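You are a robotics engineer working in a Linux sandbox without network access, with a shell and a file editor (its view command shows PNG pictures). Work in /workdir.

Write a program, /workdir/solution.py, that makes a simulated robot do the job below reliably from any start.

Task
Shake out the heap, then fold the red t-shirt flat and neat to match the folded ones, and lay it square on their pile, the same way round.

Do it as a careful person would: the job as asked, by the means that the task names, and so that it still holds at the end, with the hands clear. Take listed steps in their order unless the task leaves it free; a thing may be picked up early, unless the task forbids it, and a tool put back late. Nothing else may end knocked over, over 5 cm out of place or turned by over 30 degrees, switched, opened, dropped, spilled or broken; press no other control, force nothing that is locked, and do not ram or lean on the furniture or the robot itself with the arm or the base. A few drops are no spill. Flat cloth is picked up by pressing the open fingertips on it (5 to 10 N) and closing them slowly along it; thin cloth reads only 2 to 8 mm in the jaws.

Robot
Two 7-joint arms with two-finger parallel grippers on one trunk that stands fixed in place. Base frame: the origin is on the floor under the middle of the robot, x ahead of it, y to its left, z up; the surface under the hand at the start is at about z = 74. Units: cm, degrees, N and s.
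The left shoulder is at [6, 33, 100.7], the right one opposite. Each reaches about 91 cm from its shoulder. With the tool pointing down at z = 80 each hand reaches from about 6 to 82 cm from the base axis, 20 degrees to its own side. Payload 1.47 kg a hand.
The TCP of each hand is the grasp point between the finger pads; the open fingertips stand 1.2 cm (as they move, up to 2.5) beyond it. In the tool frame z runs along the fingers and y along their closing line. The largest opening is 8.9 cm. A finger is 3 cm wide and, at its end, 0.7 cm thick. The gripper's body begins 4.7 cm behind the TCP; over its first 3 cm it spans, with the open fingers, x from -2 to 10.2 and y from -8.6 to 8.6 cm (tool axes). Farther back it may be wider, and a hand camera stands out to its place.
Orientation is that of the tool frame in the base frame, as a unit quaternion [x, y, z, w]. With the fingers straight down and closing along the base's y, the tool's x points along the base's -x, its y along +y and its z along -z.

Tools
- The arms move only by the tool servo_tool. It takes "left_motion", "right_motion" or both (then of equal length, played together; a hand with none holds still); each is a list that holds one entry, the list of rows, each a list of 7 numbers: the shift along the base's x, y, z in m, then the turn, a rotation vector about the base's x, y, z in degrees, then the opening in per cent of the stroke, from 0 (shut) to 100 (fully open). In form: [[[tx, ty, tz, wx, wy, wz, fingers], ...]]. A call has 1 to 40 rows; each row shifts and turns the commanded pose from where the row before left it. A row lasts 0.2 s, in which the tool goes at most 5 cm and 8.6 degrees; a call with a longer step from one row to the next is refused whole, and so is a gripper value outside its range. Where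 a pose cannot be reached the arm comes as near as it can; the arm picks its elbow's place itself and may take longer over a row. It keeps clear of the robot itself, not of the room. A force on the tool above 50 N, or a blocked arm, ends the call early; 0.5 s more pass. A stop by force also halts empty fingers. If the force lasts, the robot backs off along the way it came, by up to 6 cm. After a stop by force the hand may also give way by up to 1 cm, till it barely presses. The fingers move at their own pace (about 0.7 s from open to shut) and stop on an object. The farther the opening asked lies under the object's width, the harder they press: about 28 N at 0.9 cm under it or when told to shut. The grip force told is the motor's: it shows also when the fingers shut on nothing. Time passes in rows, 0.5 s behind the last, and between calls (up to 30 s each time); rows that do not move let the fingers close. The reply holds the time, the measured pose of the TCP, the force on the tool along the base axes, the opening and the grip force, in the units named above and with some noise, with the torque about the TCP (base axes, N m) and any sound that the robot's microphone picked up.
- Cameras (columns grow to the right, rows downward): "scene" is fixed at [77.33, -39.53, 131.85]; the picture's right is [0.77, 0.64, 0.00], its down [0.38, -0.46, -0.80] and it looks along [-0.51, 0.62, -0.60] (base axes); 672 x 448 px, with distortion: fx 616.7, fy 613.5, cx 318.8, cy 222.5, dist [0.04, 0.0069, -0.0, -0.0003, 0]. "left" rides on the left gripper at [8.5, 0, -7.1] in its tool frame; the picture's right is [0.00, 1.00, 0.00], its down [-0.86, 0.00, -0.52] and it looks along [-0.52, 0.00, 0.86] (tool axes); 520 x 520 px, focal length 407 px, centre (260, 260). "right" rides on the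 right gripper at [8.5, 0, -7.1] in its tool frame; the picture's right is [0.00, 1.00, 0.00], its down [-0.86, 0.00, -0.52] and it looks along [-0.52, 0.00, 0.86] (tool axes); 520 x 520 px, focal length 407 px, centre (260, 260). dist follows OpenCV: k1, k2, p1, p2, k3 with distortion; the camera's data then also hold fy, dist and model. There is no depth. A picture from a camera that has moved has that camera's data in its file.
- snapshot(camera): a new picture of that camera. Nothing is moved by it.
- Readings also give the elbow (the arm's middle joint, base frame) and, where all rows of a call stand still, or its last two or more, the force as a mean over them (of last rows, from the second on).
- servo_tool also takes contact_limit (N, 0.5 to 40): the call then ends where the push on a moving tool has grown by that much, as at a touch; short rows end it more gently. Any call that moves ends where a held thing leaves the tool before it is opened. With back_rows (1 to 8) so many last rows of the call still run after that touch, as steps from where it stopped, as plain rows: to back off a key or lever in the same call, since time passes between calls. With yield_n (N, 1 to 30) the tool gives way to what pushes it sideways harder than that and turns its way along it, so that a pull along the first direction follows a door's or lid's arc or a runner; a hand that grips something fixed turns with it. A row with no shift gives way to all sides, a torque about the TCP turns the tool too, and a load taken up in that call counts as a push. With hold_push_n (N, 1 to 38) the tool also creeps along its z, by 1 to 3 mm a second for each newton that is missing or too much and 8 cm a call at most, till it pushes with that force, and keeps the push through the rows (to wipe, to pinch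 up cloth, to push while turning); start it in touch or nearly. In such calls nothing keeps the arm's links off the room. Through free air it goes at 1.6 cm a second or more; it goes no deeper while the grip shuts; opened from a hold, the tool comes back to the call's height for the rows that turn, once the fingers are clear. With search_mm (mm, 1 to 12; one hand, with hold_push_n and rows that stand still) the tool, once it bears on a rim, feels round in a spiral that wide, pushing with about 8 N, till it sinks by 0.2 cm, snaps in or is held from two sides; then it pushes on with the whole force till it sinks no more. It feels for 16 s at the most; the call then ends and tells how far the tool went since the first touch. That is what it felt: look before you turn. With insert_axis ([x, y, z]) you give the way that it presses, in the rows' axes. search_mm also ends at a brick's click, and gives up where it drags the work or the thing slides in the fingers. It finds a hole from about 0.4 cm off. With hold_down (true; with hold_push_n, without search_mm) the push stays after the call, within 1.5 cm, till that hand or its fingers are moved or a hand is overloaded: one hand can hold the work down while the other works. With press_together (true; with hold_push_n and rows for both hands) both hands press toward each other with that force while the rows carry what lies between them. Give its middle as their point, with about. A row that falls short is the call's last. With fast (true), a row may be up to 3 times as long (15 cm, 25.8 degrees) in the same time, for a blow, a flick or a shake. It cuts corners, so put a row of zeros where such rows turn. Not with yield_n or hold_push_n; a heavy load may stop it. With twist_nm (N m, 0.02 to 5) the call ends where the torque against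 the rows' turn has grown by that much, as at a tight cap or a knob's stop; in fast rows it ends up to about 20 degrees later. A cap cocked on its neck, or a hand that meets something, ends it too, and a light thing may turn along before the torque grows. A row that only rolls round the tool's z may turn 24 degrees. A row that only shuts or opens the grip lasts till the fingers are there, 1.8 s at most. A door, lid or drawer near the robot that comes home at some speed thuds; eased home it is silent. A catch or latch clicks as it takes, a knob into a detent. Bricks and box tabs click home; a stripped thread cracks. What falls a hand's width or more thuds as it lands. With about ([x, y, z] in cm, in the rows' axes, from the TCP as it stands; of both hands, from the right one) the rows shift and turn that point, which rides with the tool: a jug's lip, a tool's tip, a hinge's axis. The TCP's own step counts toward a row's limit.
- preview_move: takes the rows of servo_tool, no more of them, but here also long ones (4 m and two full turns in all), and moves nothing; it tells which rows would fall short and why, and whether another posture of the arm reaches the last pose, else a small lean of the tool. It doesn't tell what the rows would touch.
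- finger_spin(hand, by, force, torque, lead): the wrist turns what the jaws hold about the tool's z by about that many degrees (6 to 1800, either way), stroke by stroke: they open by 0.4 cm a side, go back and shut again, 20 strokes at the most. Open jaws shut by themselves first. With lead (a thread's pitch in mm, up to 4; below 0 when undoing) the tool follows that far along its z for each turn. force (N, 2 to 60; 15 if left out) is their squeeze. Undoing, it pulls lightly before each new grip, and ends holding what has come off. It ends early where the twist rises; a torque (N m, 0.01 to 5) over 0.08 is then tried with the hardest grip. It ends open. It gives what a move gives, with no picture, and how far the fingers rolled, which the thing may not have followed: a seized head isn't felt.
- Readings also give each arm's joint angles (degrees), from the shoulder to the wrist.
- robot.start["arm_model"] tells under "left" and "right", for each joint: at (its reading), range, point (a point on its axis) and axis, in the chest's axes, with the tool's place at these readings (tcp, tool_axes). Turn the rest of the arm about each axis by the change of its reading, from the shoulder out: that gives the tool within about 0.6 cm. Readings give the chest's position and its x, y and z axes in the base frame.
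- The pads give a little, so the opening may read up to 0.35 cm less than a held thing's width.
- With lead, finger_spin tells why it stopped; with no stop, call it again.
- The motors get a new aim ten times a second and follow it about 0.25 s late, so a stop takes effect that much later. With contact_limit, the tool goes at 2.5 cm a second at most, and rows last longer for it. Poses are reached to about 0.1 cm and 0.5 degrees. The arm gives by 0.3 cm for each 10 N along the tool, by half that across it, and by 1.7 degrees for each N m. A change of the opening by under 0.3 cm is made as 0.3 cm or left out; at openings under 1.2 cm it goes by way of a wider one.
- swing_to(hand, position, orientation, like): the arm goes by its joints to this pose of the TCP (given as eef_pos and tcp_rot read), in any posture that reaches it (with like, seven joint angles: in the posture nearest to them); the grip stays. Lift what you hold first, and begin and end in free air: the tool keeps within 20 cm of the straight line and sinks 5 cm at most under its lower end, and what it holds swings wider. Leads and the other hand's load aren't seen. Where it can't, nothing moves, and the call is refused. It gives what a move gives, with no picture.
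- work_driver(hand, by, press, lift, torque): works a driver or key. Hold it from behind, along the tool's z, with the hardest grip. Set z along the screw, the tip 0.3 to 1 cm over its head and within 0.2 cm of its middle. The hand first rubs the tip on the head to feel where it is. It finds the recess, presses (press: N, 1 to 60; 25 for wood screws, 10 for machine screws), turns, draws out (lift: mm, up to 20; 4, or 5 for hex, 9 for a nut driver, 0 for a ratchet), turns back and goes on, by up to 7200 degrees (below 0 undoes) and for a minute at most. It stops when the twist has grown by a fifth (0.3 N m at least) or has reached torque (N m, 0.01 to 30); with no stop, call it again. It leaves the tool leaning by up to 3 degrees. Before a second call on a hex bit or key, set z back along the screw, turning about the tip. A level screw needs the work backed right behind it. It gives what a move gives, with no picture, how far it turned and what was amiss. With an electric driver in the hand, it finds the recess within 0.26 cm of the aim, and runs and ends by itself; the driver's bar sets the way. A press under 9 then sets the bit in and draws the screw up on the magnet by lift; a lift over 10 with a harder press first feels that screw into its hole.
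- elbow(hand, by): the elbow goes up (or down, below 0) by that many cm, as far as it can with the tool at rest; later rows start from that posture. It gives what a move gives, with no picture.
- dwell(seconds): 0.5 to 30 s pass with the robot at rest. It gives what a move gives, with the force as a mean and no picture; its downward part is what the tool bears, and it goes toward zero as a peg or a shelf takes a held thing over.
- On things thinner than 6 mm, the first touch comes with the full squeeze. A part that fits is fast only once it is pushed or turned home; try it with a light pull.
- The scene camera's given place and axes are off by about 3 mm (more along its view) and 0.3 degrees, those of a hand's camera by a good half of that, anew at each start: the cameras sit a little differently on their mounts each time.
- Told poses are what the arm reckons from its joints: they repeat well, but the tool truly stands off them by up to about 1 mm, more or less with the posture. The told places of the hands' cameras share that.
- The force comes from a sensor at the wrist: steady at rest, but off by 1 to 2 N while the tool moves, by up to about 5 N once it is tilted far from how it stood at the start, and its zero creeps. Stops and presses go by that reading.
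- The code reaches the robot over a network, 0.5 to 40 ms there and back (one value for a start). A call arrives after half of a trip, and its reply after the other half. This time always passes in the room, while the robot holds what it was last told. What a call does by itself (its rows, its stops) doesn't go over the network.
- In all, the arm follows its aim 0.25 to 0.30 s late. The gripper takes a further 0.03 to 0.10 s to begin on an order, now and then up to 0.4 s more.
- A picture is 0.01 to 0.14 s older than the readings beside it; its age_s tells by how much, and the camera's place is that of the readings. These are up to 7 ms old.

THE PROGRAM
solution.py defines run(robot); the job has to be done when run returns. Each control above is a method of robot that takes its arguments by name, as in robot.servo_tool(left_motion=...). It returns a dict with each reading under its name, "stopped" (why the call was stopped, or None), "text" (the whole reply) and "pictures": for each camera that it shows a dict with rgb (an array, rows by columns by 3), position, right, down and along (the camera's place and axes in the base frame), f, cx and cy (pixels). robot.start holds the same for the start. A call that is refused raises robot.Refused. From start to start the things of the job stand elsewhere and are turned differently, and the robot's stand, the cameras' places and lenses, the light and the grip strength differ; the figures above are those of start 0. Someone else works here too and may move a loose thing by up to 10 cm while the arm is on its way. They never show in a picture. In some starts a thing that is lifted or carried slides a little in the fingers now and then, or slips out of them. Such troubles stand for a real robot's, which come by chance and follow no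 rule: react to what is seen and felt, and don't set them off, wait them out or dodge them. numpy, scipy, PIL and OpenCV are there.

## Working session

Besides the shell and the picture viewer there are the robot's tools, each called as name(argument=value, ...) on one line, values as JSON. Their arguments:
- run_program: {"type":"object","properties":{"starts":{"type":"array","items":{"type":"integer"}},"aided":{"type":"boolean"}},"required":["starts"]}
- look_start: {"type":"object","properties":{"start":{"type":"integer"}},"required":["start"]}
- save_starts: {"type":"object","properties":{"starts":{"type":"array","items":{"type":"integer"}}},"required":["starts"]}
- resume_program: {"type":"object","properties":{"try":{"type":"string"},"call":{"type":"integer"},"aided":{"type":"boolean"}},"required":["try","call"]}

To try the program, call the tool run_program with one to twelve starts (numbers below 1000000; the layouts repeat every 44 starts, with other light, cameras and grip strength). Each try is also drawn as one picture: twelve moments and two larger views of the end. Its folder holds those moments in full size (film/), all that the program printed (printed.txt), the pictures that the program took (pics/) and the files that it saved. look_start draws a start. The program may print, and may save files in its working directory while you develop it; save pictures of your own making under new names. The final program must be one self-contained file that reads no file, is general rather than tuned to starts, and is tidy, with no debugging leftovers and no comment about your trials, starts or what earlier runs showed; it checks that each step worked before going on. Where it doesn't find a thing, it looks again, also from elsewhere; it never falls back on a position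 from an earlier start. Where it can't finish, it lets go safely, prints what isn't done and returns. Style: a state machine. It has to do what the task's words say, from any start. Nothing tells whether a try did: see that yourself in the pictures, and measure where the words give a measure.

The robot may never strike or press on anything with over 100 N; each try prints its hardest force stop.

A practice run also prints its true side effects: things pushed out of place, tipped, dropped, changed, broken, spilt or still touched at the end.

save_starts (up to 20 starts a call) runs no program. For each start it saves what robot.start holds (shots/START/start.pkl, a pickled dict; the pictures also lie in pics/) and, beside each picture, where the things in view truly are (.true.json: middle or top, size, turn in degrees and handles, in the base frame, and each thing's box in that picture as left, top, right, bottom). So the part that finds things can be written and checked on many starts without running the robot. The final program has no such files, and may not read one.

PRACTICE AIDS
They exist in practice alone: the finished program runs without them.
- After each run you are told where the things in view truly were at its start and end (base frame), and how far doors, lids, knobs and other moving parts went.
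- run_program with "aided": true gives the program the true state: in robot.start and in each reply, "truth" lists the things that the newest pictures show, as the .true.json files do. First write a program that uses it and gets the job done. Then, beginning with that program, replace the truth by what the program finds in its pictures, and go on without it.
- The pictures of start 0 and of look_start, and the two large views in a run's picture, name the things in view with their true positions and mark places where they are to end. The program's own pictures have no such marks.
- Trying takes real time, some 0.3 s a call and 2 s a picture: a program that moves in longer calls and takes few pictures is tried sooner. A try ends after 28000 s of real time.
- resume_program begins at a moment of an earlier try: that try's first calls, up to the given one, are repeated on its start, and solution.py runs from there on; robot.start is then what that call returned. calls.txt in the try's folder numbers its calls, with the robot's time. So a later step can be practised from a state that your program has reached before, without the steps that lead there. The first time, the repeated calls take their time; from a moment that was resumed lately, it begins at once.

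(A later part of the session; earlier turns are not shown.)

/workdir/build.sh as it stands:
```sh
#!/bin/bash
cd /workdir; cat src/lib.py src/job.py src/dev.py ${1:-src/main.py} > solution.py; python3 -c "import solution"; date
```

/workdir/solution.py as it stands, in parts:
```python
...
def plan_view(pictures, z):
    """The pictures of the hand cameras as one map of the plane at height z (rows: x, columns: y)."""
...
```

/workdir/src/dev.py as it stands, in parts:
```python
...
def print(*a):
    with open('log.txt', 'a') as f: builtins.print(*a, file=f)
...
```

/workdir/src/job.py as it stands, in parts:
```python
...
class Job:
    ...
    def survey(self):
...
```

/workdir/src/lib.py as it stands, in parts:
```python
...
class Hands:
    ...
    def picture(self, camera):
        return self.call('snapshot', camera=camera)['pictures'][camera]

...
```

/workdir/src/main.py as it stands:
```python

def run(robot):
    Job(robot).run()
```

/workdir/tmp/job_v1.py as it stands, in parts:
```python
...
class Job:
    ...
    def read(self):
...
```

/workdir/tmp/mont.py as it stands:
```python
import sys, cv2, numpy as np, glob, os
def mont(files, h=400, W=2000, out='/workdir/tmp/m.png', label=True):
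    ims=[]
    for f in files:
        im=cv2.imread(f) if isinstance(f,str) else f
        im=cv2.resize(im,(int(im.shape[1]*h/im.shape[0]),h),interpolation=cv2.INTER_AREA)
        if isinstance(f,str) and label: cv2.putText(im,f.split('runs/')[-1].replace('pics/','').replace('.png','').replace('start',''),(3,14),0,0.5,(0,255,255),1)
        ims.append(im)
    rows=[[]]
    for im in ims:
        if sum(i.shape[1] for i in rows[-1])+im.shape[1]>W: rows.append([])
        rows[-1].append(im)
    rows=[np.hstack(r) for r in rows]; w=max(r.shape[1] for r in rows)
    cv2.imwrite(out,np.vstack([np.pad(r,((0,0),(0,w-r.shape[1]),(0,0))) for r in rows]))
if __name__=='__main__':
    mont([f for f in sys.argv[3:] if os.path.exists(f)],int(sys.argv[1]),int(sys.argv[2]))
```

View /workdir/tmp/m.png

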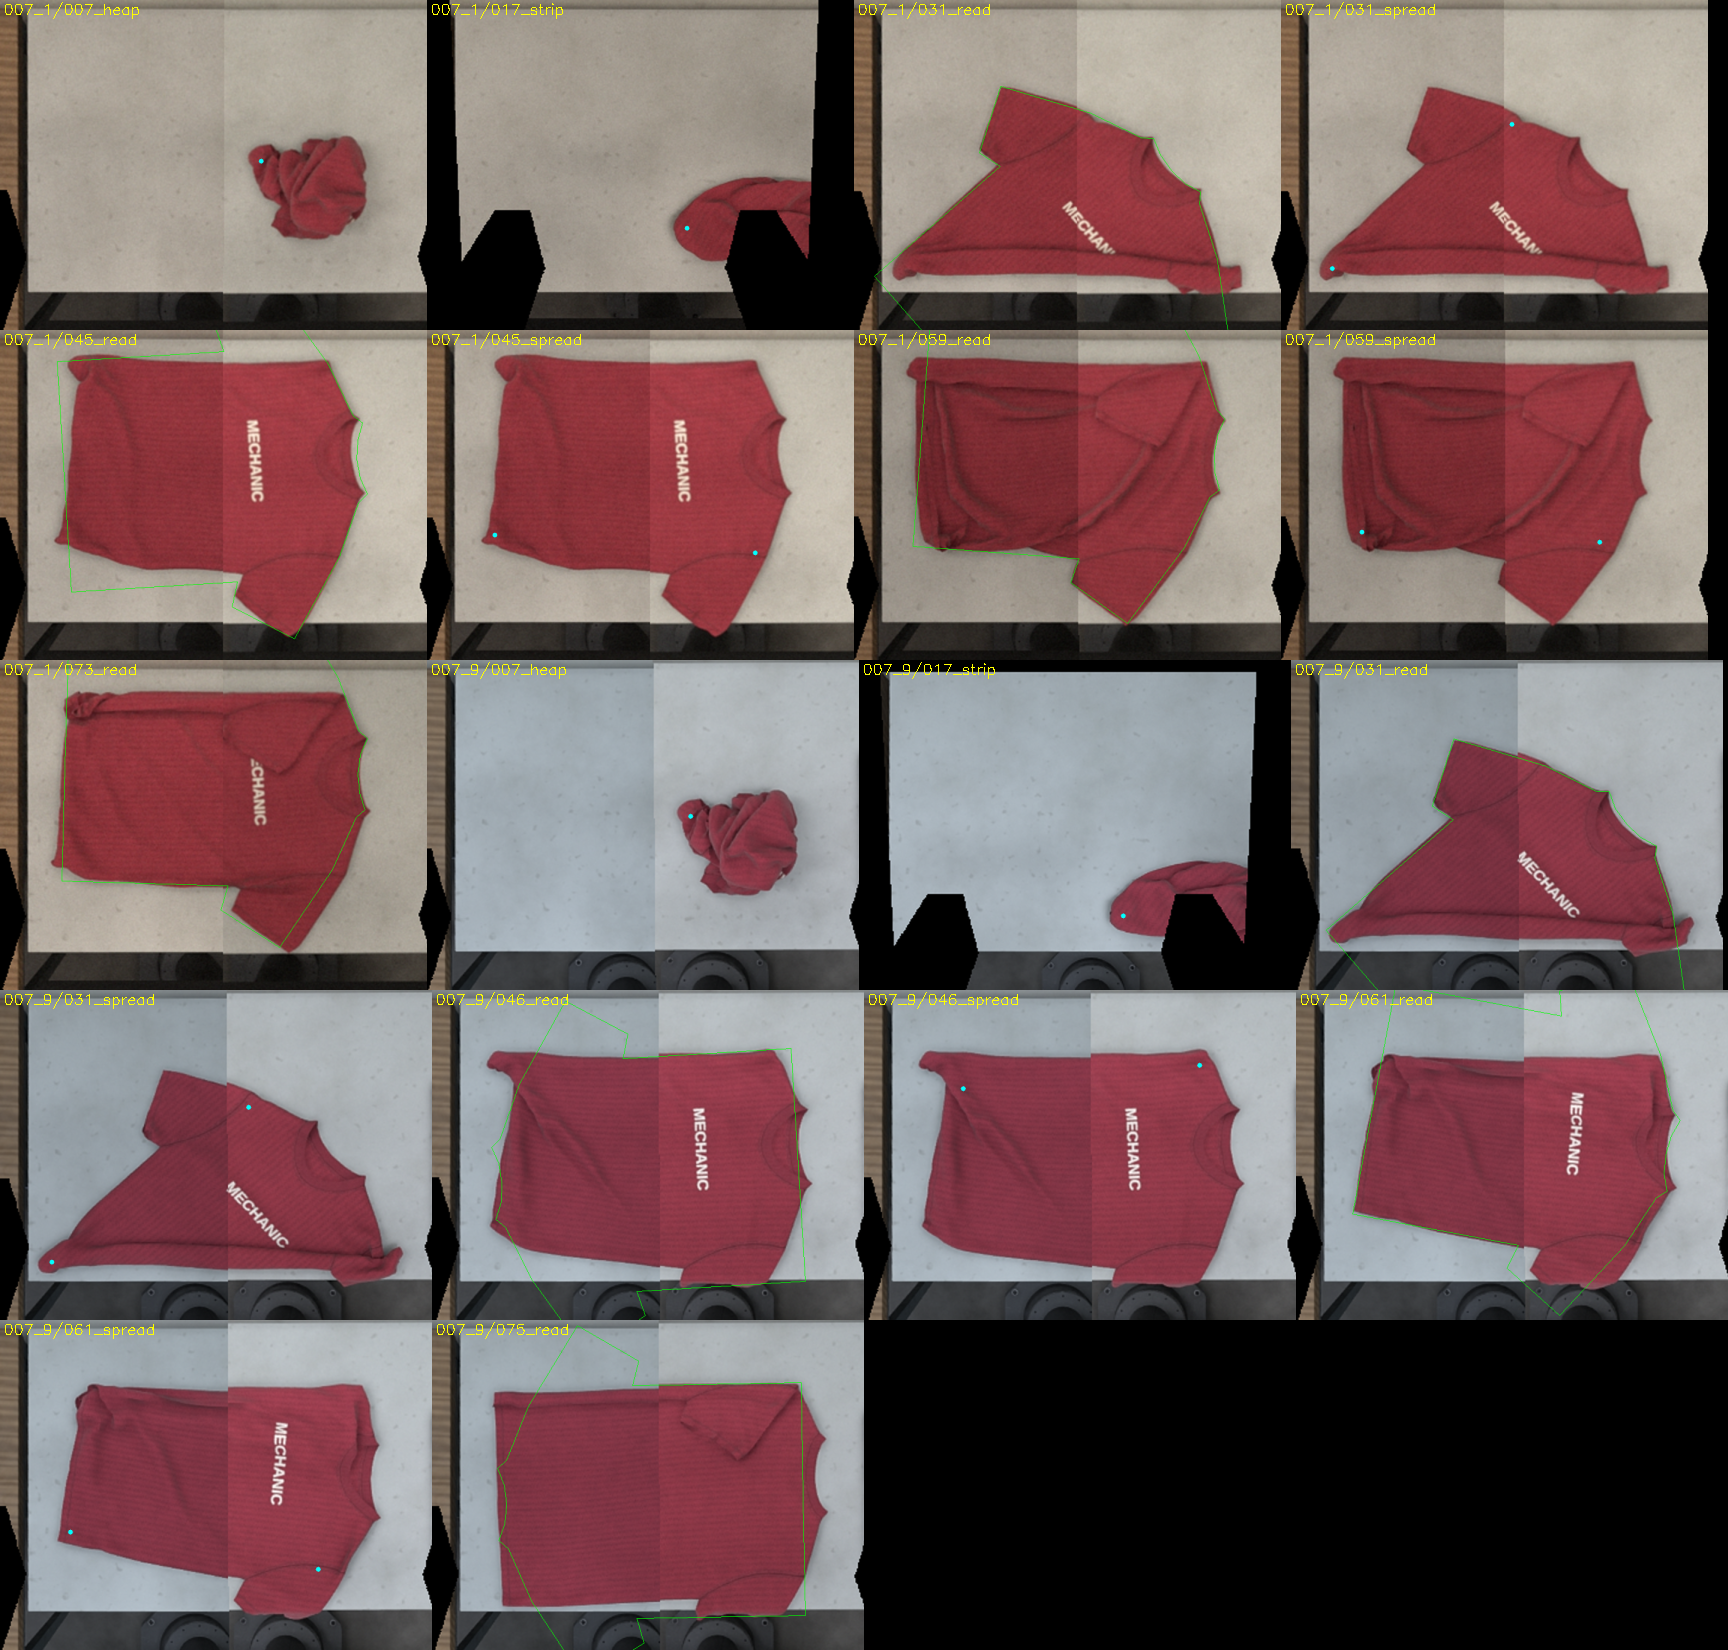

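```bash
cd /workdir && cat src/kin.py; for k in 1 2; do grep -m1 -B7 -A4 "STOP.*limit" runs/013_start$k/log.txt | cut -c1-200; grep table runs/013_start$k/log.txt; done; python3 - <<'EOF'
import pickle, numpy as np
s=pickle.load(open('/workdir/shots/0/start.pkl','rb'))
m=s['arm_model']
print(m.keys()); 
for k,v in m['right'].items(): print(k,v)
EOF
```

```text
import numpy as np, pickle
from scipy.spatial.transform import Rotation as Rot
D0 = Rot.from_quat([1, 0, 0, 0])
def aim(az=0., tilt=0., spin=0.):
    return Rot.from_euler('ZYZ', [az, -tilt, spin], degrees=True) * D0
class Arm:
    def __init__(s, m, chest=(0,0,100.7)):
        s.at=np.array(m['at']); s.lim=np.array(m['range']); s.P=np.array(m['point'])+chest
        s.A=np.array(m['axis']); s.A/=np.linalg.norm(s.A,axis=1)[:,None]
        s.tcp=np.array(m['tcp'])+chest; s.R=np.array(m['tool_axes']).T
    def fk(s,q):
        Rs=Rot.from_rotvec(s.A*np.radians(q-s.at)[:,None]).as_matrix()
        R=np.eye(3); t=np.zeros(3); P=[];A=[]
        for i in range(7):
            P.append(R@s.P[i]+t); A.append(R@s.A[i])
            t=t+R@(s.P[i]-Rs[i]@s.P[i]); R=R@Rs[i]
        return R@s.tcp+t, R@s.R, np.array(P), np.array(A)
    def ik(s,p,R,q,rest=None,it=60):
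        q=np.array(q,float); R=R.as_matrix()
        for k in range(it):
            c,M,P,A=s.fk(q)
            e=np.r_[p-c, 20*Rot.from_matrix(R@M.T).as_rotvec()]
            J=np.vstack([np.cross(A,c-P).T,20*A.T])
            Ji=J.T@np.linalg.inv(J@J.T+4*np.eye(6))
            d=Ji@e
            if rest is not None and k<it-12: d+=(np.eye(7)-Ji@J)@np.radians(rest-q)*.2
            d*=min(1,.3/max(np.abs(d).max(),1e-9))
            q=np.clip(q+np.degrees(d),s.lim[:,0]+3,s.lim[:,1]-3)
        return q,np.linalg.norm(e)
def arms():
    d=pickle.load(open('/workdir/shots/0/start.pkl','rb'))
    return {s:Arm(d['arm_model'][s]) for s in ('left','right')}
L span 53.22004603530515
#37 servo n=1  t=87.5 (+0.8, wall 5/588) 
     l [ 42.1  35.9 137.9] F[-0.3 -4.5 -0.6] w0.65 j[-12 -16   5  69   2 104  -5] e[  3  32 130]
     r [ 42.1 -16.2 138. ] F[-0.3  5.7 -0.4] w0.36 j[  4 -14  14  68   6  98 -72] e[  4 -32 130]
#38 servo n=5 {'fast': True} t=89.6 (+2.1, wall 16/603) 
     l [ 42.1  35.8 137.9] F[-0.3 -4.4 -1. ] w0.6 j[-11 -16   4  69   1 104  -5] e[  3  32 130]
     r [ 42.1 -16.3 138.1] F[-0.4  6.1 -0.9] w0.36 j[  6 -14  13  67   5  99 -71] e[  4 -32 130]
#39 servo n=22  t=94.7 (+5.1, wall 50/653) STOP stopped in row 22 (left hand): the force on the tool passed its limit at 50 N (the readings are from after the stop); the commanded pose is now the meas
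     l [75.  35.4 80. ] F[-0.8 -2.8 -0.2] w0.6 j[-6 51  6 71 -6 53  1] e[ 32  35 115]
     r [ 75.3 -15.7  80.4] F[0.1 4.4 0.8] w0.36 j[  7  53  11  68 -11  51 -74] e[ 32 -29 114]
     TEXT stops so far: 1, the hardest at 50 N | stopped in row 22 (left hand): the force on the tool passed its limit at 50 N (the readings are from after the stop); the commanded pose is now the mea
#40 servo n=2  t=96.1 (+1.4, wall 11/665) 
table {'near': 25.25, 'far': 84.75, 'left': 48.25}
L span 58.540246839247274
#37 servo n=1  t=80.0 (+1.0, wall 8/529) 
     l [ 41.9  42.8 138. ] F[-0.1 -1.9 -0.2] w0.48 j[-10 -14  -3  66  -2 104 -14] e[  4  33 130]
     r [ 42.1 -14.3 138.1] F[ 0.6  2.1 -0.4] w0.31 j[-99  16 145  66 -17 100 116] e[  8 -37 130]
#38 servo n=5 {'fast': True} t=82.2 (+2.2, wall 18/547) 
     l [ 42.   42.8 138. ] F[ 0.  -1.8 -0.8] w0.48 j[-10 -14  -3  66  -2 104 -13] e[  4  33 130]
     r [ 42.  -14.2 138.1] F[ 0.   2.1 -0.4] w0.31 j[-97  16 144  65 -18 101 117] e[  9 -37 130]
#39 servo n=21  t=87.0 (+4.8, wall 37/584) STOP stopped in row 21 (left hand): the force on the tool passed its limit at 50 N (the readings are from after the stop); the commanded pose is now the meas
     l [69.2 42.7 80. ] F[-0.8 -0.4 -0.6] w0.48 j[ -7  43  -2  83   2  54 -10] e[ 30  36 118]
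     r [ 69.2 -14.   80. ] F[-0.5  0.2 -3.2] w0.31 j[-137  -57  138   72   38   66   77] e[ 28 -17 113]
     TEXT stops so far: 1, the hardest at 50 N | stopped in row 21 (left hand): the force on the tool passed its limit at 50 N (the readings are from after the stop); the commanded pose is now the mea
#40 servo n=2  t=88.4 (+1.4, wall 8/592) 
table {'near': 19.25, 'far': 79.25, 'left': 52.75}
dict_keys(['left', 'right'])
at [100.89, -32.15, -66.32, 119.43, -30.13, 76.71, -134.13]
range [[-175.0, 175.0], [-116.0, 118.0], [-175.0, 175.0], [-3.0, 181.0], [-175.0, 175.0], [-95.0, 178.0], [-175.0, 175.0]]
point [[6.0, -33.0, 0.0], [6.0, -33.0, 0.0], [8.95, -48.31, 24.81], [13.33, -45.65, 25.93], [40.41, -23.33, 24.58], [40.41, -23.33, 24.58], [45.71, -17.89, 14.88]]
axis [[0.0, 0.0, 1.0], [-0.982, -0.1889, 0.0], [0.1005, -0.5226, 0.8466], [-0.5409, 0.6855, 0.4874], [0.6779, 0.6983, -0.2299], [-0.7177, 0.6963, -0.0013], [0.001, -0.0009, -1.0]]
slides [False, False, False, False, False, False, False]
tcp [45.72, -17.9, -0.09]
tool_axes [[-1.0, 0.0001, -0.001], [0.0001, 1.0, -0.0009], [0.001, -0.0009, -1.0]]
```

```bash
cd /workdir && ls tmp/*.py; cat > tmp/layouts.py <<'EOF'
import json,glob,numpy as np
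for k in range(44):
    T={}
    for f in glob.glob(f'/workdir/shots/{k}/pics/*.true.json'):
        d=json.load(open(f)); 
        for t in (d if isinstance(d,list) else d.get('things',d)):
            key=t['name']+str(round((t.get('middle') or t.get('top'))[2]))
            T[key]=t
    print(k,[(n[:8]+n[-2:],np.round((t.get('middle') or t.get('top'))[:2]).tolist(),t.get('turn')) for n,t in T.items()])
EOF
python3 tmp/layouts.py | head -50
```

```text
tmp/f1.py
tmp/f2.py
tmp/fake.py
tmp/job_v1.py
tmp/job_v2.py
tmp/job_v3.py
tmp/main_a.py
tmp/main_b.py
tmp/main_c.py
tmp/mont.py
tmp/reach.py
tmp/t1.py
tmp/t2.py
tmp/t3.py
tmp/t4.py
tmp/t5.py
tmp/t6.pyTraceback (most recent call last):
  File "/workdir/tmp/layouts.py", line 7, in <module>
    key=t['name']+str(round((t.get('middle') or t.get('top'))[2]))
                            ~~~~~~~~~~~~~~~~~~~~~~~~~~~~~~~~~^^^
TypeError: 'NoneType' object is not subscriptable
```

```bash
cd /workdir && grep -h table runs/013_start*/log.txt | grep near; cat > tmp/layouts.py <<'EOF'
import json,glob,numpy as np,pickle
L=[]
for k in range(44):
    T={}
    for f in glob.glob(f'/workdir/shots/{k}/pics/*.true.json'):
        d=json.load(open(f)); 
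        for t in (d if isinstance(d,list) else d.get('things',d)):
            if t.get('middle') is None: continue
            T[t['name'][:6]+str(round(t['middle'][2]))]=t
    w=[t for n,t in T.items() if 'red wo' in n][0]; p=T.get('folded77')
    A=w['neck'][0]>w['middle'][0]
    near=w['middle'][0]-(20.7 if A else 22.3)
    if p is None: print(k,'no pile',list(T)); continue
    turn=[v for kk,v in p.items() if 'turn' in kk][0]
    L.append((k,near,*p['middle'][:2],turn+90,A,w['middle'][1]))
    print(k,'A' if A else 'B',round(near),w['middle'][1],p['middle'][:2],round(turn+90),'dx',round(p['middle'][0]-near),end=' | ' if k%2==0 else '\n')
pickle.dump(L,open('/workdir/tmp/layouts.pkl','wb'))
EOF
python3 tmp/layouts.py
```

```text
table {'near': 30.0, 'far': 89.25, 'left': 53.0}
table {'near': 25.25, 'far': 84.75, 'left': 48.25}
table {'near': 19.25, 'far': 79.25, 'left': 52.75}
table {'near': 34.5, 'far': 93.25, 'left': 47.75}Traceback (most recent call last):
  File "/workdir/tmp/layouts.py", line 10, in <module>
    w=[t for n,t in T.items() if 'red wo' in n][0]; p=T.get('folded77')
      ~~~~~~~~~~~~~~~~~~~~~~~~~~~~~~~~~~~~~~~~~^^^
IndexError: list index out of range
```

```bash
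cd /workdir && ls shots/0 shots/0/pics; python3 -c "
import json,glob
for f in glob.glob('shots/0/*.true.json')+glob.glob('shots/0/pics/*.true.json'): print(f, open(f).read()[:700])" | head -30; head -20 tmp/t6.py
```

```text
shots/0:
pics
start.pkl

shots/0/pics:
000_left.json
000_left.png
000_left.true.json
000_right.json
000_right.png
000_right.true.json
000_scene.json
000_scene.png
000_scene.true.json
shots/0/pics/000_scene.true.json {"time_s": 0.0, "things": [{"name": "red work t-shirt", "centre": [50.7, -3.7, 78.4], "corners": [[41.7, 3.4, 74.3], [44.1, -18.2, 74.7], [61.5, -10.9, 75.0], [57.0, 3.8, 80.1]], "top_z": 88.4, "own_corners": [[41.3, -4.5, 74.3], [51.7, -1.9, 74.2], [42.6, -16.2, 75.2], [43.8, 2.2, 74.1]], "lies_open": 0.12, "neck": [61.6, -6.9, 74.4], "box": [199, 276, 437, 456]}, {"name": "folded red t-shirt", "centre": [56.4, -51.2, 76.9], "size": [28.6, 37.2, 2.0], "yaw": -106.0, "tilt": 0, "foot_top_z": [76.0, 77.9]}, {"name": "folded red t-shirt", "centre": [57.9, -50.5, 74.9], "size": [28.6, 37.2, 2.0], "yaw": -109.0, "tilt": 0, "foot_top_z": [73.6, 76.2]}]}
shots/0/pics/000_right.true.json {"time_s": 0.0, "things": [{"name": "red work t-shirt", "centre": [50.7, -3.7, 78.4], "corners": [[41.7, 3.4, 74.3], [44.1, -18.2, 74.7], [61.5, -10.9, 75.0], [57.0, 3.8, 80.1]], "top_z": 88.4, "own_corners": [[41.3, -4.5, 74.3], [51.7, -1.9, 74.2], [42.6, -16.2, 75.2], [43.8, 2.2, 74.1]], "lies_open": 0.12, "neck": [61.6, -6.9, 74.4], "box": [257, 72, 520, 365]}, {"name": "folded red t-shirt", "centre": [56.4, -51.2, 76.9], "size": [28.6, 37.2, 2.0], "yaw": -106.0, "tilt": 0, "foot_top_z": [76.0, 77.9], "box": [0, 96, 53, 401]}, {"name": "folded red t-shirt", "centre": [57.9, -50.5, 74.9], "size": [28.6, 37.2, 2.0], "yaw": -109.0, "tilt": 0, "foot_top_z": [73.6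, 76.2], "box": [39, 113, 79, 
shots/0/pics/000_left.true.json {"time_s": 0.0, "things": [{"name": "red work t-shirt", "centre": [50.7, -3.7, 78.4], "corners": [[41.7, 3.4, 74.3], [44.1, -18.2, 74.7], [61.5, -10.9, 75.0], [57.0, 3.8, 80.1]], "top_z": 88.4, "own_corners": [[41.3, -4.5, 74.3], [51.7, -1.9, 74.2], [42.6, -16.2, 75.2], [43.8, 2.2, 74.1]], "lies_open": 0.12, "neck": [61.6, -6.9, 74.4], "box": [0, 99, 56, 310]}, {"name": "folded red t-shirt", "centre": [56.4, -51.2, 76.9], "size": [28.6, 37.2, 2.0], "yaw": -106.0, "tilt": 0, "foot_top_z": [76.0, 77.9]}, {"name": "folded red t-shirt", "centre": [57.9, -50.5, 74.9], "size": [28.6, 37.2, 2.0], "yaw": -109.0, "tilt": 0, "foot_top_z": [73.6, 76.2]}]}
import sys; sys.path[:0]=['/workdir']
from solution import *
import builtins
for h in [(56,-51,-16),(47,-39,4),(55,-40,21),(49,-54,17),(64,-45,-4),(60,-34,-12)]:
    for a,b in ((Frame(h[:2],h[2]),Frame((55,-33),-40)),(Frame((55,-33),-40),Frame(h[:2],h[2]))):
        out=[]
        for _ in range(5):
            if np.linalg.norm(a.origin-b.origin)<1.8 and abs(wrap(a.angle-b.angle))<4.5: break
            place,inward,poses=plan_push(a,b); a=poses[-1]; out.append((inward,place.round(0).tolist(),a.origin.round(0).tolist(),round(a.angle)))
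        builtins.print(h,out)
```

```bash
cd /workdir && sed -i "s/'middle'/'centre'/g; s/'turn' in kk/'yaw' in kk/" tmp/layouts.py && python3 tmp/layouts.py
```

```text
0 A 30 -3.7 [56.4, -51.2] -16 dx 26 | 1 no pile ['red wo78']
2 A 20 -3.7 [53.0, -47.8] -2 dx 33 | 3 A 30 -3.7 [53.3, -42.5] 2 dx 23
4 no pile ['red wo78']
5 A 30 -3.7 [54.8, -39.2] 17 dx 25
6 no pile ['red wo78']
7 B 25 -8.2 [51.8, -49.0] 11 dx 27
8 B 25 -13.2 [50.1, -46.7] 15 dx 25 | 9 B 35 -13.2 [60.7, -50.8] 2 dx 26
10 B 35 -3.2 [60.2, -39.1] -3 dx 25 | 11 no pile ['red wo78']
12 no pile ['red wo78']
13 A 25 -3.7 [49.9, -47.9] -9 dx 25
14 no pile ['red wo78']
15 no pile ['red wo78']
16 no pile ['red wo78']
17 no pile ['red wo78']
18 no pile ['red wo78']
19 no pile ['red wo78']
20 B 25 -13.2 [49.1, -54.5] 17 dx 24 | 21 no pile ['red wo78']
22 no pile ['red wo78']
23 A 30 -3.7 [55.1, -39.6] 21 dx 25
24 A 30 -3.7 [56.0, -49.7] 14 dx 26 | 25 no pile ['red wo78']
26 A 30 -3.7 [52.2, -41.4] 8 dx 22 | 27 no pile ['red wo78']
28 no pile ['red wo78']
29 A 20 -8.7 [50.9, -52.8] 16 dx 31
30 no pile ['red wo78']
31 no pile ['red wo78']
32 no pile ['red wo78']
33 B 30 -8.2 [64.3, -44.7] -4 dx 34
34 B 35 -3.2 [59.7, -34.4] -12 dx 25 | 35 B 20 -8.3 [50.7, -41.8] 9 dx 31
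36 no pile ['red wo78']
37 no pile ['red wo78']
38 B 25 -13.2 [50.7, -46.2] 17 dx 26 | 39 no pile ['red wo78']
40 B 25 -13.2 [53.5, -46.7] -8 dx 28 | 41 no pile ['red wo78']
42 B 25 -3.3 [46.9, -38.6] 4 dx 22 | 43 no pile ['red wo78']
```

```bash
cd /workdir && cat > tmp/main_s.py <<'EOF'

def run(robot):
    j = Job(robot); j.survey(); j.hands.picture('scene')
EOF
./build.sh tmp/main_s.py
```

```text
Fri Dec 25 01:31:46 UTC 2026
```

run_program(starts=[4,6,11,12,14,15,16,17,18,19,21,22], aided=true)

```text
start 4: the program ran to its end; ended at 7 s after 5 calls; force stops 0; side effects: none; picture: runs/014_start4/film.png
truly, at the start (base frame, cm): red work t-shirt middle [52.4, -13.2, 78.4], its own corners (two of the hem, then the upper outer ends) [[61.7, -12.5, 74.3], [51.3, -15.1, 74.2], [60.4, -0.7, 75.2], [59.2, -19.2, 74.1]], the middle of its top edge [41.4, -10.1, 74.4], 12% lying open
truly, at the end (base frame, cm): red work t-shirt middle [52.4, -13.2, 78.4], its own corners (two of the hem, then the upper outer ends) [[61.7, -12.5, 74.3], [51.3, -15.1, 74.2], [60.4, -0.7, 75.2], [59.2, -19.2, 74.1]], the middle of its top edge [41.4, -10.1, 74.4], 12% lying open

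start 6: the program ran to its end; ended at 7 s after 5 calls; force stops 0; side effects: none; picture: runs/014_start6/film.png
truly, at the start (base frame, cm): red work t-shirt middle [42.3, 1.8, 78.4], its own corners (two of the hem, then the upper outer ends) [[51.7, 2.5, 74.3], [41.3, -0.1, 74.2], [50.4, 14.3, 75.2], [49.2, -4.2, 74.1]], the middle of its top edge [31.4, 4.9, 74.4], 12% lying open
truly, at the end (base frame, cm): red work t-shirt middle [42.3, 1.8, 78.4], its own corners (two of the hem, then the upper outer ends) [[51.7, 2.5, 74.3], [41.3, -0.1, 74.2], [50.4, 14.3, 75.2], [49.2, -4.2, 74.1]], the middle of its top edge [31.4, 4.9, 74.4], 12% lying open

start 11: the program ran to its end; ended at 8 s after 5 calls; force stops 0; side effects: none; picture: runs/014_start11/film.png
truly, at the start (base frame, cm): red work t-shirt middle [40.7, -3.7, 78.4], its own corners (two of the hem, then the upper outer ends) [[31.3, -4.5, 74.3], [41.7, -1.9, 74.2], [32.6, -16.2, 75.2], [33.8, 2.2, 74.1]], the middle of its top edge [51.6, -6.9, 74.4], 12% lying open
truly, at the end (base frame, cm): red work t-shirt middle [40.7, -3.7, 78.4], its own corners (two of the hem, then the upper outer ends) [[31.3, -4.5, 74.3], [41.7, -1.9, 74.2], [32.6, -16.2, 75.2], [33.8, 2.2, 74.1]], the middle of its top edge [51.6, -6.9, 74.4], 12% lying open

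start 12: the program ran to its end; ended at 8 s after 5 calls; force stops 0; side effects: none; picture: runs/014_start12/film.png
truly, at the start (base frame, cm): red work t-shirt middle [45.7, -3.7, 78.4], its own corners (two of the hem, then the upper outer ends) [[36.3, -4.5, 74.3], [46.7, -1.9, 74.2], [37.6, -16.3, 75.2], [38.8, 2.2, 74.1]], the middle of its top edge [56.6, -6.9, 74.4], 12% lying open
truly, at the end (base frame, cm): red work t-shirt middle [45.7, -3.7, 78.4], its own corners (two of the hem, then the upper outer ends) [[36.3, -4.5, 74.3], [46.7, -1.9, 74.2], [37.6, -16.3, 75.2], [38.8, 2.2, 74.1]], the middle of its top edge [56.6, -6.9, 74.4], 12% lying open

start 14: the program ran to its end; ended at 8 s after 5 calls; force stops 0; side effects: none; picture: runs/014_start14/film.png
truly, at the start (base frame, cm): red work t-shirt middle [57.3, -8.2, 78.4], its own corners (two of the hem, then the upper outer ends) [[66.7, -7.5, 74.3], [56.3, -10.1, 74.2], [65.4, 4.3, 75.2], [64.2, -14.2, 74.1]], the middle of its top edge [46.4, -5.1, 74.4], 12% lying open
truly, at the end (base frame, cm): red work t-shirt middle [57.3, -8.2, 78.4], its own corners (two of the hem, then the upper outer ends) [[66.7, -7.5, 74.3], [56.3, -10.1, 74.2], [65.4, 4.3, 75.2], [64.2, -14.2, 74.1]], the middle of its top edge [46.4, -5.1, 74.4], 12% lying open

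start 15: the program ran to its end; ended at 8 s after 5 calls; force stops 0; side effects: none; picture: runs/014_start15/film.png
truly, at the start (base frame, cm): red work t-shirt middle [47.4, -13.2, 78.4], its own corners (two of the hem, then the upper outer ends) [[56.7, -12.5, 74.3], [46.3, -15.1, 74.2], [55.4, -0.7, 75.2], [54.2, -19.2, 74.1]], the middle of its top edge [36.4, -10.1, 74.4], 12% lying open
truly, at the end (base frame, cm): red work t-shirt middle [47.4, -13.2, 78.4], its own corners (two of the hem, then the upper outer ends) [[56.7, -12.5, 74.3], [46.3, -15.1, 74.2], [55.4, -0.7, 75.2], [54.2, -19.2, 74.1]], the middle of its top edge [36.4, -10.1, 74.4], 12% lying open

start 16: the program ran to its end; ended at 7 s after 5 calls; force stops 0; side effects: none; picture: runs/014_start16/film.png
truly, at the start (base frame, cm): red work t-shirt middle [50.7, -3.7, 78.4], its own corners (two of the hem, then the upper outer ends) [[41.3, -4.5, 74.3], [51.7, -1.9, 74.2], [42.6, -16.2, 75.2], [43.8, 2.2, 74.1]], the middle of its top edge [61.6, -6.9, 74.4], 12% lying open
truly, at the end (base frame, cm): red work t-shirt middle [50.7, -3.7, 78.4], its own corners (two of the hem, then the upper outer ends) [[41.3, -4.5, 74.3], [51.7, -1.9, 74.2], [42.6, -16.2, 75.2], [43.8, 2.2, 74.1]], the middle of its top edge [61.6, -6.9, 74.4], 12% lying open

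start 17: the program ran to its end; ended at 7 s after 5 calls; force stops 0; side effects: none; picture: runs/014_start17/film.png
truly, at the start (base frame, cm): red work t-shirt middle [52.4, -13.2, 78.4], its own corners (two of the hem, then the upper outer ends) [[61.7, -12.5, 74.3], [51.3, -15.1, 74.2], [60.4, -0.7, 75.2], [59.2, -19.2, 74.1]], the middle of its top edge [41.4, -10.1, 74.4], 12% lying open
truly, at the end (base frame, cm): red work t-shirt middle [52.4, -13.2, 78.4], its own corners (two of the hem, then the upper outer ends) [[61.7, -12.5, 74.3], [51.3, -15.1, 74.2], [60.4, -0.7, 75.2], [59.2, -19.2, 74.1]], the middle of its top edge [41.4, -10.1, 74.4], 12% lying open

start 18: the program ran to its end; ended at 8 s after 5 calls; force stops 0; side effects: none; picture: runs/014_start18/film.png
truly, at the start (base frame, cm): red work t-shirt middle [50.7, -3.7, 78.4], its own corners (two of the hem, then the upper outer ends) [[41.3, -4.5, 74.3], [51.7, -1.9, 74.2], [42.6, -16.2, 75.2], [43.8, 2.2, 74.1]], the middle of its top edge [61.6, -6.9, 74.4], 12% lying open
truly, at the end (base frame, cm): red work t-shirt middle [50.7, -3.7, 78.4], its own corners (two of the hem, then the upper outer ends) [[41.3, -4.5, 74.3], [51.7, -1.9, 74.2], [42.6, -16.2, 75.2], [43.8, 2.2, 74.1]], the middle of its top edge [61.6, -6.9, 74.4], 12% lying open

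start 19: the program ran to its end; ended at 8 s after 5 calls; force stops 0; side effects: none; picture: runs/014_start19/film.png
truly, at the start (base frame, cm): red work t-shirt middle [47.4, -13.2, 78.4], its own corners (two of the hem, then the upper outer ends) [[56.7, -12.5, 74.3], [46.3, -15.1, 74.2], [55.4, -0.7, 75.2], [54.2, -19.2, 74.1]], the middle of its top edge [36.4, -10.1, 74.4], 12% lying open
truly, at the end (base frame, cm): red work t-shirt middle [47.4, -13.2, 78.4], its own corners (two of the hem, then the upper outer ends) [[56.7, -12.5, 74.3], [46.3, -15.1, 74.2], [55.4, -0.7, 75.2], [54.2, -19.2, 74.1]], the middle of its top edge [36.4, -10.1, 74.4], 12% lying open

start 21: the program ran to its end; ended at 8 s after 5 calls; force stops 0; side effects: none; picture: runs/014_start21/film.png
truly, at the start (base frame, cm): red work t-shirt middle [52.4, -13.2, 78.4], its own corners (two of the hem, then the upper outer ends) [[61.7, -12.5, 74.3], [51.3, -15.1, 74.2], [60.4, -0.7, 75.2], [59.2, -19.2, 74.1]], the middle of its top edge [41.4, -10.1, 74.4], 12% lying open
truly, at the end (base frame, cm): red work t-shirt middle [52.4, -13.2, 78.4], its own corners (two of the hem, then the upper outer ends) [[61.7, -12.5, 74.3], [51.3, -15.1, 74.2], [60.4, -0.7, 75.2], [59.2, -19.2, 74.1]], the middle of its top edge [41.4, -10.1, 74.4], 12% lying open

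start 22: the program ran to its end; ended at 7 s after 5 calls; force stops 0; side effects: none; picture: runs/014_start22/film.png
truly, at the start (base frame, cm): red work t-shirt middle [47.4, -13.2, 78.4], its own corners (two of the hem, then the upper outer ends) [[56.7, -12.5, 74.3], [46.3, -15.1, 74.2], [55.4, -0.7, 75.2], [54.2, -19.2, 74.1]], the middle of its top edge [36.4, -10.1, 74.4], 12% lying open
truly, at the end (base frame, cm): red work t-shirt middle [47.4, -13.2, 78.4], its own corners (two of the hem, then the upper outer ends) [[56.7, -12.5, 74.3], [46.3, -15.1, 74.2], [55.4, -0.7, 75.2], [54.2, -19.2, 74.1]], the middle of its top edge [36.4, -10.1, 74.4], 12% lying open
```

run_program(starts=[25,27,28,30,31,32,36,37,39,41,43], aided=true)

```text
start 25: the program ran to its end; ended at 7 s after 5 calls; force stops 0; side effects: none; picture: runs/015_start25/film.png
truly, at the start (base frame, cm): red work t-shirt middle [52.4, -13.2, 78.4], its own corners (two of the hem, then the upper outer ends) [[61.7, -12.5, 74.3], [51.3, -15.1, 74.2], [60.4, -0.7, 75.2], [59.2, -19.2, 74.1]], the middle of its top edge [41.4, -10.1, 74.4], 12% lying open
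truly, at the end (base frame, cm): red work t-shirt middle [52.4, -13.2, 78.4], its own corners (two of the hem, then the upper outer ends) [[61.7, -12.5, 74.3], [51.3, -15.1, 74.2], [60.4, -0.7, 75.2], [59.2, -19.2, 74.1]], the middle of its top edge [41.4, -10.1, 74.4], 12% lying open

start 27: the program ran to its end; ended at 7 s after 5 calls; force stops 0; side effects: none; picture: runs/015_start27/film.png
truly, at the start (base frame, cm): red work t-shirt middle [42.4, -13.2, 78.4], its own corners (two of the hem, then the upper outer ends) [[51.7, -12.5, 74.3], [41.3, -15.1, 74.2], [50.4, -0.7, 75.2], [49.2, -19.2, 74.1]], the middle of its top edge [31.4, -10.1, 74.4], 12% lying open
truly, at the end (base frame, cm): red work t-shirt middle [42.4, -13.2, 78.4], its own corners (two of the hem, then the upper outer ends) [[51.7, -12.5, 74.3], [41.3, -15.1, 74.2], [50.4, -0.7, 75.2], [49.2, -19.2, 74.1]], the middle of its top edge [31.4, -10.1, 74.4], 12% lying open

start 28: the program ran to its end; ended at 8 s after 5 calls; force stops 0; side effects: none; picture: runs/015_start28/film.png
truly, at the start (base frame, cm): red work t-shirt middle [50.7, -3.7, 78.4], its own corners (two of the hem, then the upper outer ends) [[41.3, -4.5, 74.3], [51.7, -1.9, 74.2], [42.6, -16.3, 75.2], [43.8, 2.2, 74.1]], the middle of its top edge [61.6, -6.9, 74.4], 12% lying open
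truly, at the end (base frame, cm): red work t-shirt middle [50.7, -3.7, 78.4], its own corners (two of the hem, then the upper outer ends) [[41.3, -4.5, 74.3], [51.7, -1.9, 74.2], [42.6, -16.3, 75.2], [43.8, 2.2, 74.1]], the middle of its top edge [61.6, -6.9, 74.4], 12% lying open

start 30: the program ran to its end; ended at 7 s after 5 calls; force stops 0; side effects: none; picture: runs/015_start30/film.png
truly, at the start (base frame, cm): red work t-shirt middle [55.7, -8.7, 78.4], its own corners (two of the hem, then the upper outer ends) [[46.3, -9.5, 74.3], [56.7, -6.9, 74.2], [47.6, -21.2, 75.2], [48.8, -2.8, 74.1]], the middle of its top edge [66.6, -11.9, 74.4], 12% lying open
truly, at the end (base frame, cm): red work t-shirt middle [55.7, -8.7, 78.4], its own corners (two of the hem, then the upper outer ends) [[46.3, -9.5, 74.3], [56.7, -6.9, 74.2], [47.6, -21.2, 75.2], [48.8, -2.8, 74.1]], the middle of its top edge [66.6, -11.9, 74.4], 12% lying open

start 31: the program ran to its end; ended at 7 s after 5 calls; force stops 0; side effects: none; picture: runs/015_start31/film.png
truly, at the start (base frame, cm): red work t-shirt middle [47.3, -8.2, 78.4], its own corners (two of the hem, then the upper outer ends) [[56.7, -7.5, 74.3], [46.3, -10.1, 74.2], [55.4, 4.3, 75.2], [54.2, -14.2, 74.1]], the middle of its top edge [36.4, -5.1, 74.4], 12% lying open
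truly, at the end (base frame, cm): red work t-shirt middle [47.3, -8.2, 78.4], its own corners (two of the hem, then the upper outer ends) [[56.7, -7.5, 74.3], [46.3, -10.1, 74.2], [55.4, 4.3, 75.2], [54.2, -14.2, 74.1]], the middle of its top edge [36.4, -5.1, 74.4], 12% lying open

start 32: the program ran to its end; ended at 8 s after 5 calls; force stops 0; side effects: none; picture: runs/015_start32/film.png
truly, at the start (base frame, cm): red work t-shirt middle [52.3, -8.3, 78.4], its own corners (two of the hem, then the upper outer ends) [[61.7, -7.5, 74.3], [51.3, -10.1, 74.2], [60.4, 4.3, 75.2], [59.2, -14.2, 74.1]], the middle of its top edge [41.4, -5.1, 74.4], 12% lying open
truly, at the end (base frame, cm): red work t-shirt middle [52.3, -8.3, 78.4], its own corners (two of the hem, then the upper outer ends) [[61.7, -7.5, 74.3], [51.3, -10.1, 74.2], [60.4, 4.3, 75.2], [59.2, -14.2, 74.1]], the middle of its top edge [41.4, -5.1, 74.4], 12% lying open

start 36: the program ran to its end; ended at 7 s after 5 calls; force stops 0; side effects: none; picture: runs/015_start36/film.png
truly, at the start (base frame, cm): red work t-shirt middle [57.3, 1.7, 78.4], its own corners (two of the hem, then the upper outer ends) [[66.7, 2.5, 74.3], [56.3, -0.1, 74.2], [65.4, 14.3, 75.2], [64.2, -4.2, 74.1]], the middle of its top edge [46.4, 4.9, 74.4], 12% lying open
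truly, at the end (base frame, cm): red work t-shirt middle [57.3, 1.7, 78.4], its own corners (two of the hem, then the upper outer ends) [[66.7, 2.5, 74.3], [56.3, -0.1, 74.2], [65.4, 14.3, 75.2], [64.2, -4.2, 74.1]], the middle of its top edge [46.4, 4.9, 74.4], 12% lying open

start 37: the program ran to its end; ended at 8 s after 5 calls; force stops 0; side effects: none; picture: runs/015_start37/film.png
truly, at the start (base frame, cm): red work t-shirt middle [47.4, -13.2, 78.4], its own corners (two of the hem, then the upper outer ends) [[56.7, -12.5, 74.3], [46.3, -15.1, 74.2], [55.4, -0.7, 75.2], [54.2, -19.2, 74.1]], the middle of its top edge [36.4, -10.1, 74.4], 12% lying open
truly, at the end (base frame, cm): red work t-shirt middle [47.4, -13.2, 78.4], its own corners (two of the hem, then the upper outer ends) [[56.7, -12.5, 74.3], [46.3, -15.1, 74.2], [55.4, -0.7, 75.2], [54.2, -19.2, 74.1]], the middle of its top edge [36.4, -10.1, 74.4], 12% lying open

start 39: the program ran to its end; ended at 7 s after 5 calls; force stops 0; side effects: none; picture: runs/015_start39/film.png
truly, at the start (base frame, cm): red work t-shirt middle [47.3, -8.3, 78.4], its own corners (two of the hem, then the upper outer ends) [[56.7, -7.5, 74.3], [46.3, -10.1, 74.2], [55.4, 4.3, 75.2], [54.2, -14.2, 74.1]], the middle of its top edge [36.4, -5.1, 74.4], 12% lying open
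truly, at the end (base frame, cm): red work t-shirt middle [47.3, -8.3, 78.4], its own corners (two of the hem, then the upper outer ends) [[56.7, -7.5, 74.3], [46.3, -10.1, 74.2], [55.4, 4.3, 75.2], [54.2, -14.2, 74.1]], the middle of its top edge [36.4, -5.1, 74.4], 12% lying open

start 41: the program ran to its end; ended at 7 s after 5 calls; force stops 0; side effects: none; picture: runs/015_start41/film.png
truly, at the start (base frame, cm): red work t-shirt middle [50.7, -3.7, 78.4], its own corners (two of the hem, then the upper outer ends) [[41.3, -4.5, 74.3], [51.7, -1.9, 74.2], [42.6, -16.2, 75.2], [43.8, 2.2, 74.1]], the middle of its top edge [61.6, -6.9, 74.4], 12% lying open
truly, at the end (base frame, cm): red work t-shirt middle [50.7, -3.7, 78.4], its own corners (two of the hem, then the upper outer ends) [[41.3, -4.5, 74.3], [51.7, -1.9, 74.2], [42.6, -16.2, 75.2], [43.8, 2.2, 74.1]], the middle of its top edge [61.6, -6.9, 74.4], 12% lying open

start 43: the program ran to its end; ended at 7 s after 5 calls; force stops 0; side effects: none; picture: runs/015_start43/film.png
truly, at the start (base frame, cm): red work t-shirt middle [57.4, -13.2, 78.4], its own corners (two of the hem, then the upper outer ends) [[66.7, -12.5, 74.3], [56.3, -15.1, 74.2], [65.4, -0.7, 75.2], [64.2, -19.2, 74.1]], the middle of its top edge [46.4, -10.1, 74.4], 12% lying open
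truly, at the end (base frame, cm): red work t-shirt middle [57.4, -13.2, 78.4], its own corners (two of the hem, then the upper outer ends) [[66.7, -12.5, 74.3], [56.3, -15.1, 74.2], [65.4, -0.7, 75.2], [64.2, -19.2, 74.1]], the middle of its top edge [46.4, -10.1, 74.4], 12% lying open
```

```bash
cd /workdir && for d in runs/01[45]_start*; do echo -n "${d#*start} "; grep -hE "^(table|pile)" $d/log.txt | tr '\n' ' ' | sed -E 's/([0-9]+\.[0-9])[0-9]+/\1/g'; echo; done | sort -n
```

```text
4 table {'near': 30.2, 'far': 89.5, 'left': 47.7} pile [ 57.4 -49.8] 16.1 112.0 
6 table {'near': 19.5, 'far': 79.5, 'left': 62.7} pile [ 42.9 -41.1] 1.4 116.2 
11 table {'near': 19.2, 'far': 79.5, 'left': 53.0} pile [ 51.4 -53.4] -7.2 101.7 
12 table {'near': 25.0, 'far': 84.5, 'left': 53.0} pile [ 57.1 -48.5] -12.7 115.9 
14 table {'near': 35.0, 'far': 94.5, 'left': 52.7} pile [ 54.9 -55.9] 0.8 100.7 
15 table {'near': 24.7, 'far': 84.0, 'left': 47.7} pile [ 56.5 -50.9] 17.4 109.6 
16 table {'near': 29.2, 'far': 88.7, 'left': 53.2} pile [ 58.5 -56.7] 9.3 103.6 
17 table {'near': 30.0, 'far': 89.0, 'left': 48.0} pile [ 58.8 -52.8] -2.8 108.6 
18 table {'near': 19.2, 'far': 75.0, 'left': 53.2} pile [ 60.1 -52.1] 4.1 110.9 
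19 table {'near': 24.7, 'far': 83.7, 'left': 47.7} pile [ 57.8 -50.3] -4.0 115.1 
21 table {'near': 29.7, 'far': 88.7, 'left': 47.7} pile [ 61.9 -50.3] -9.9 114.8 
22 table {'near': 19.0, 'far': 84.5, 'left': 48.0} pile [ 48.7 -56.3] 11.1 93.8 
25 table {'near': 18.7, 'far': 83.7, 'left': 48.0} pile [ 54.1 -54.2] 1.9 100.1 
27 table {'near': 19.0, 'far': 79.2, 'left': 48.0} pile [ 47.9 -53.3] 5.2 97.0 
28 table {'near': 29.5, 'far': 88.7, 'left': 53.0} pile [ 55.6 -57.1] 5.7 99.8 
30 table {'near': 34.7, 'far': 94.2, 'left': 48.0} pile [ 59.9 -57.1] 5.9 103.9 
31 table {'near': 24.7, 'far': 84.0, 'left': 52.7} pile [ 45.9 -46.5] -1.2 115.9 
32 table {'near': 29.2, 'far': 89.0, 'left': 53.0} pile [ 63.7 -45.7] 3.9 116.1 
36 table {'near': 35.0, 'far': 94.2, 'left': 62.7} pile [ 56.9 -45.6] -6.4 115.9 
37 table {'near': 25.0, 'far': 84.2, 'left': 47.7} pile [ 51.9 -59.1] -0.2 93.0 
39 table {'near': 24.5, 'far': 83.7, 'left': 52.7} pile [ 52.5 -49.7] -1.3 115.4 
41 table {'near': 30.0, 'far': 89.5, 'left': 52.7} pile [ 54.9 -55.5] 2.7 100.9 
43 table {'near': 34.7, 'far': 94.0, 'left': 47.7} pile [ 56.1 -51.2] -2.1 113.5 
```

```bash
cd /workdir && cat > tmp/t7.py <<'EOF'
import sys; sys.path[:0]=['/workdir','/workdir/tmp']
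from solution import *
from mont import mont
ims=[]
for d in ['014_start18','014_start22','015_start25','015_start37','014_start6','015_start36']:
    P=[pickle.load(open(f'/workdir/runs/{d}/{f}.pkl','rb'))['pic'] for f in ('s003_left','s004_right')]
    c,seen=plan_view(P,74); ims.append(np.ascontiguousarray(c[::-1,::-1,::-1]))
mont(ims,400,2000)
EOF
python3 tmp/t7.py
```

```text
(no output)
```

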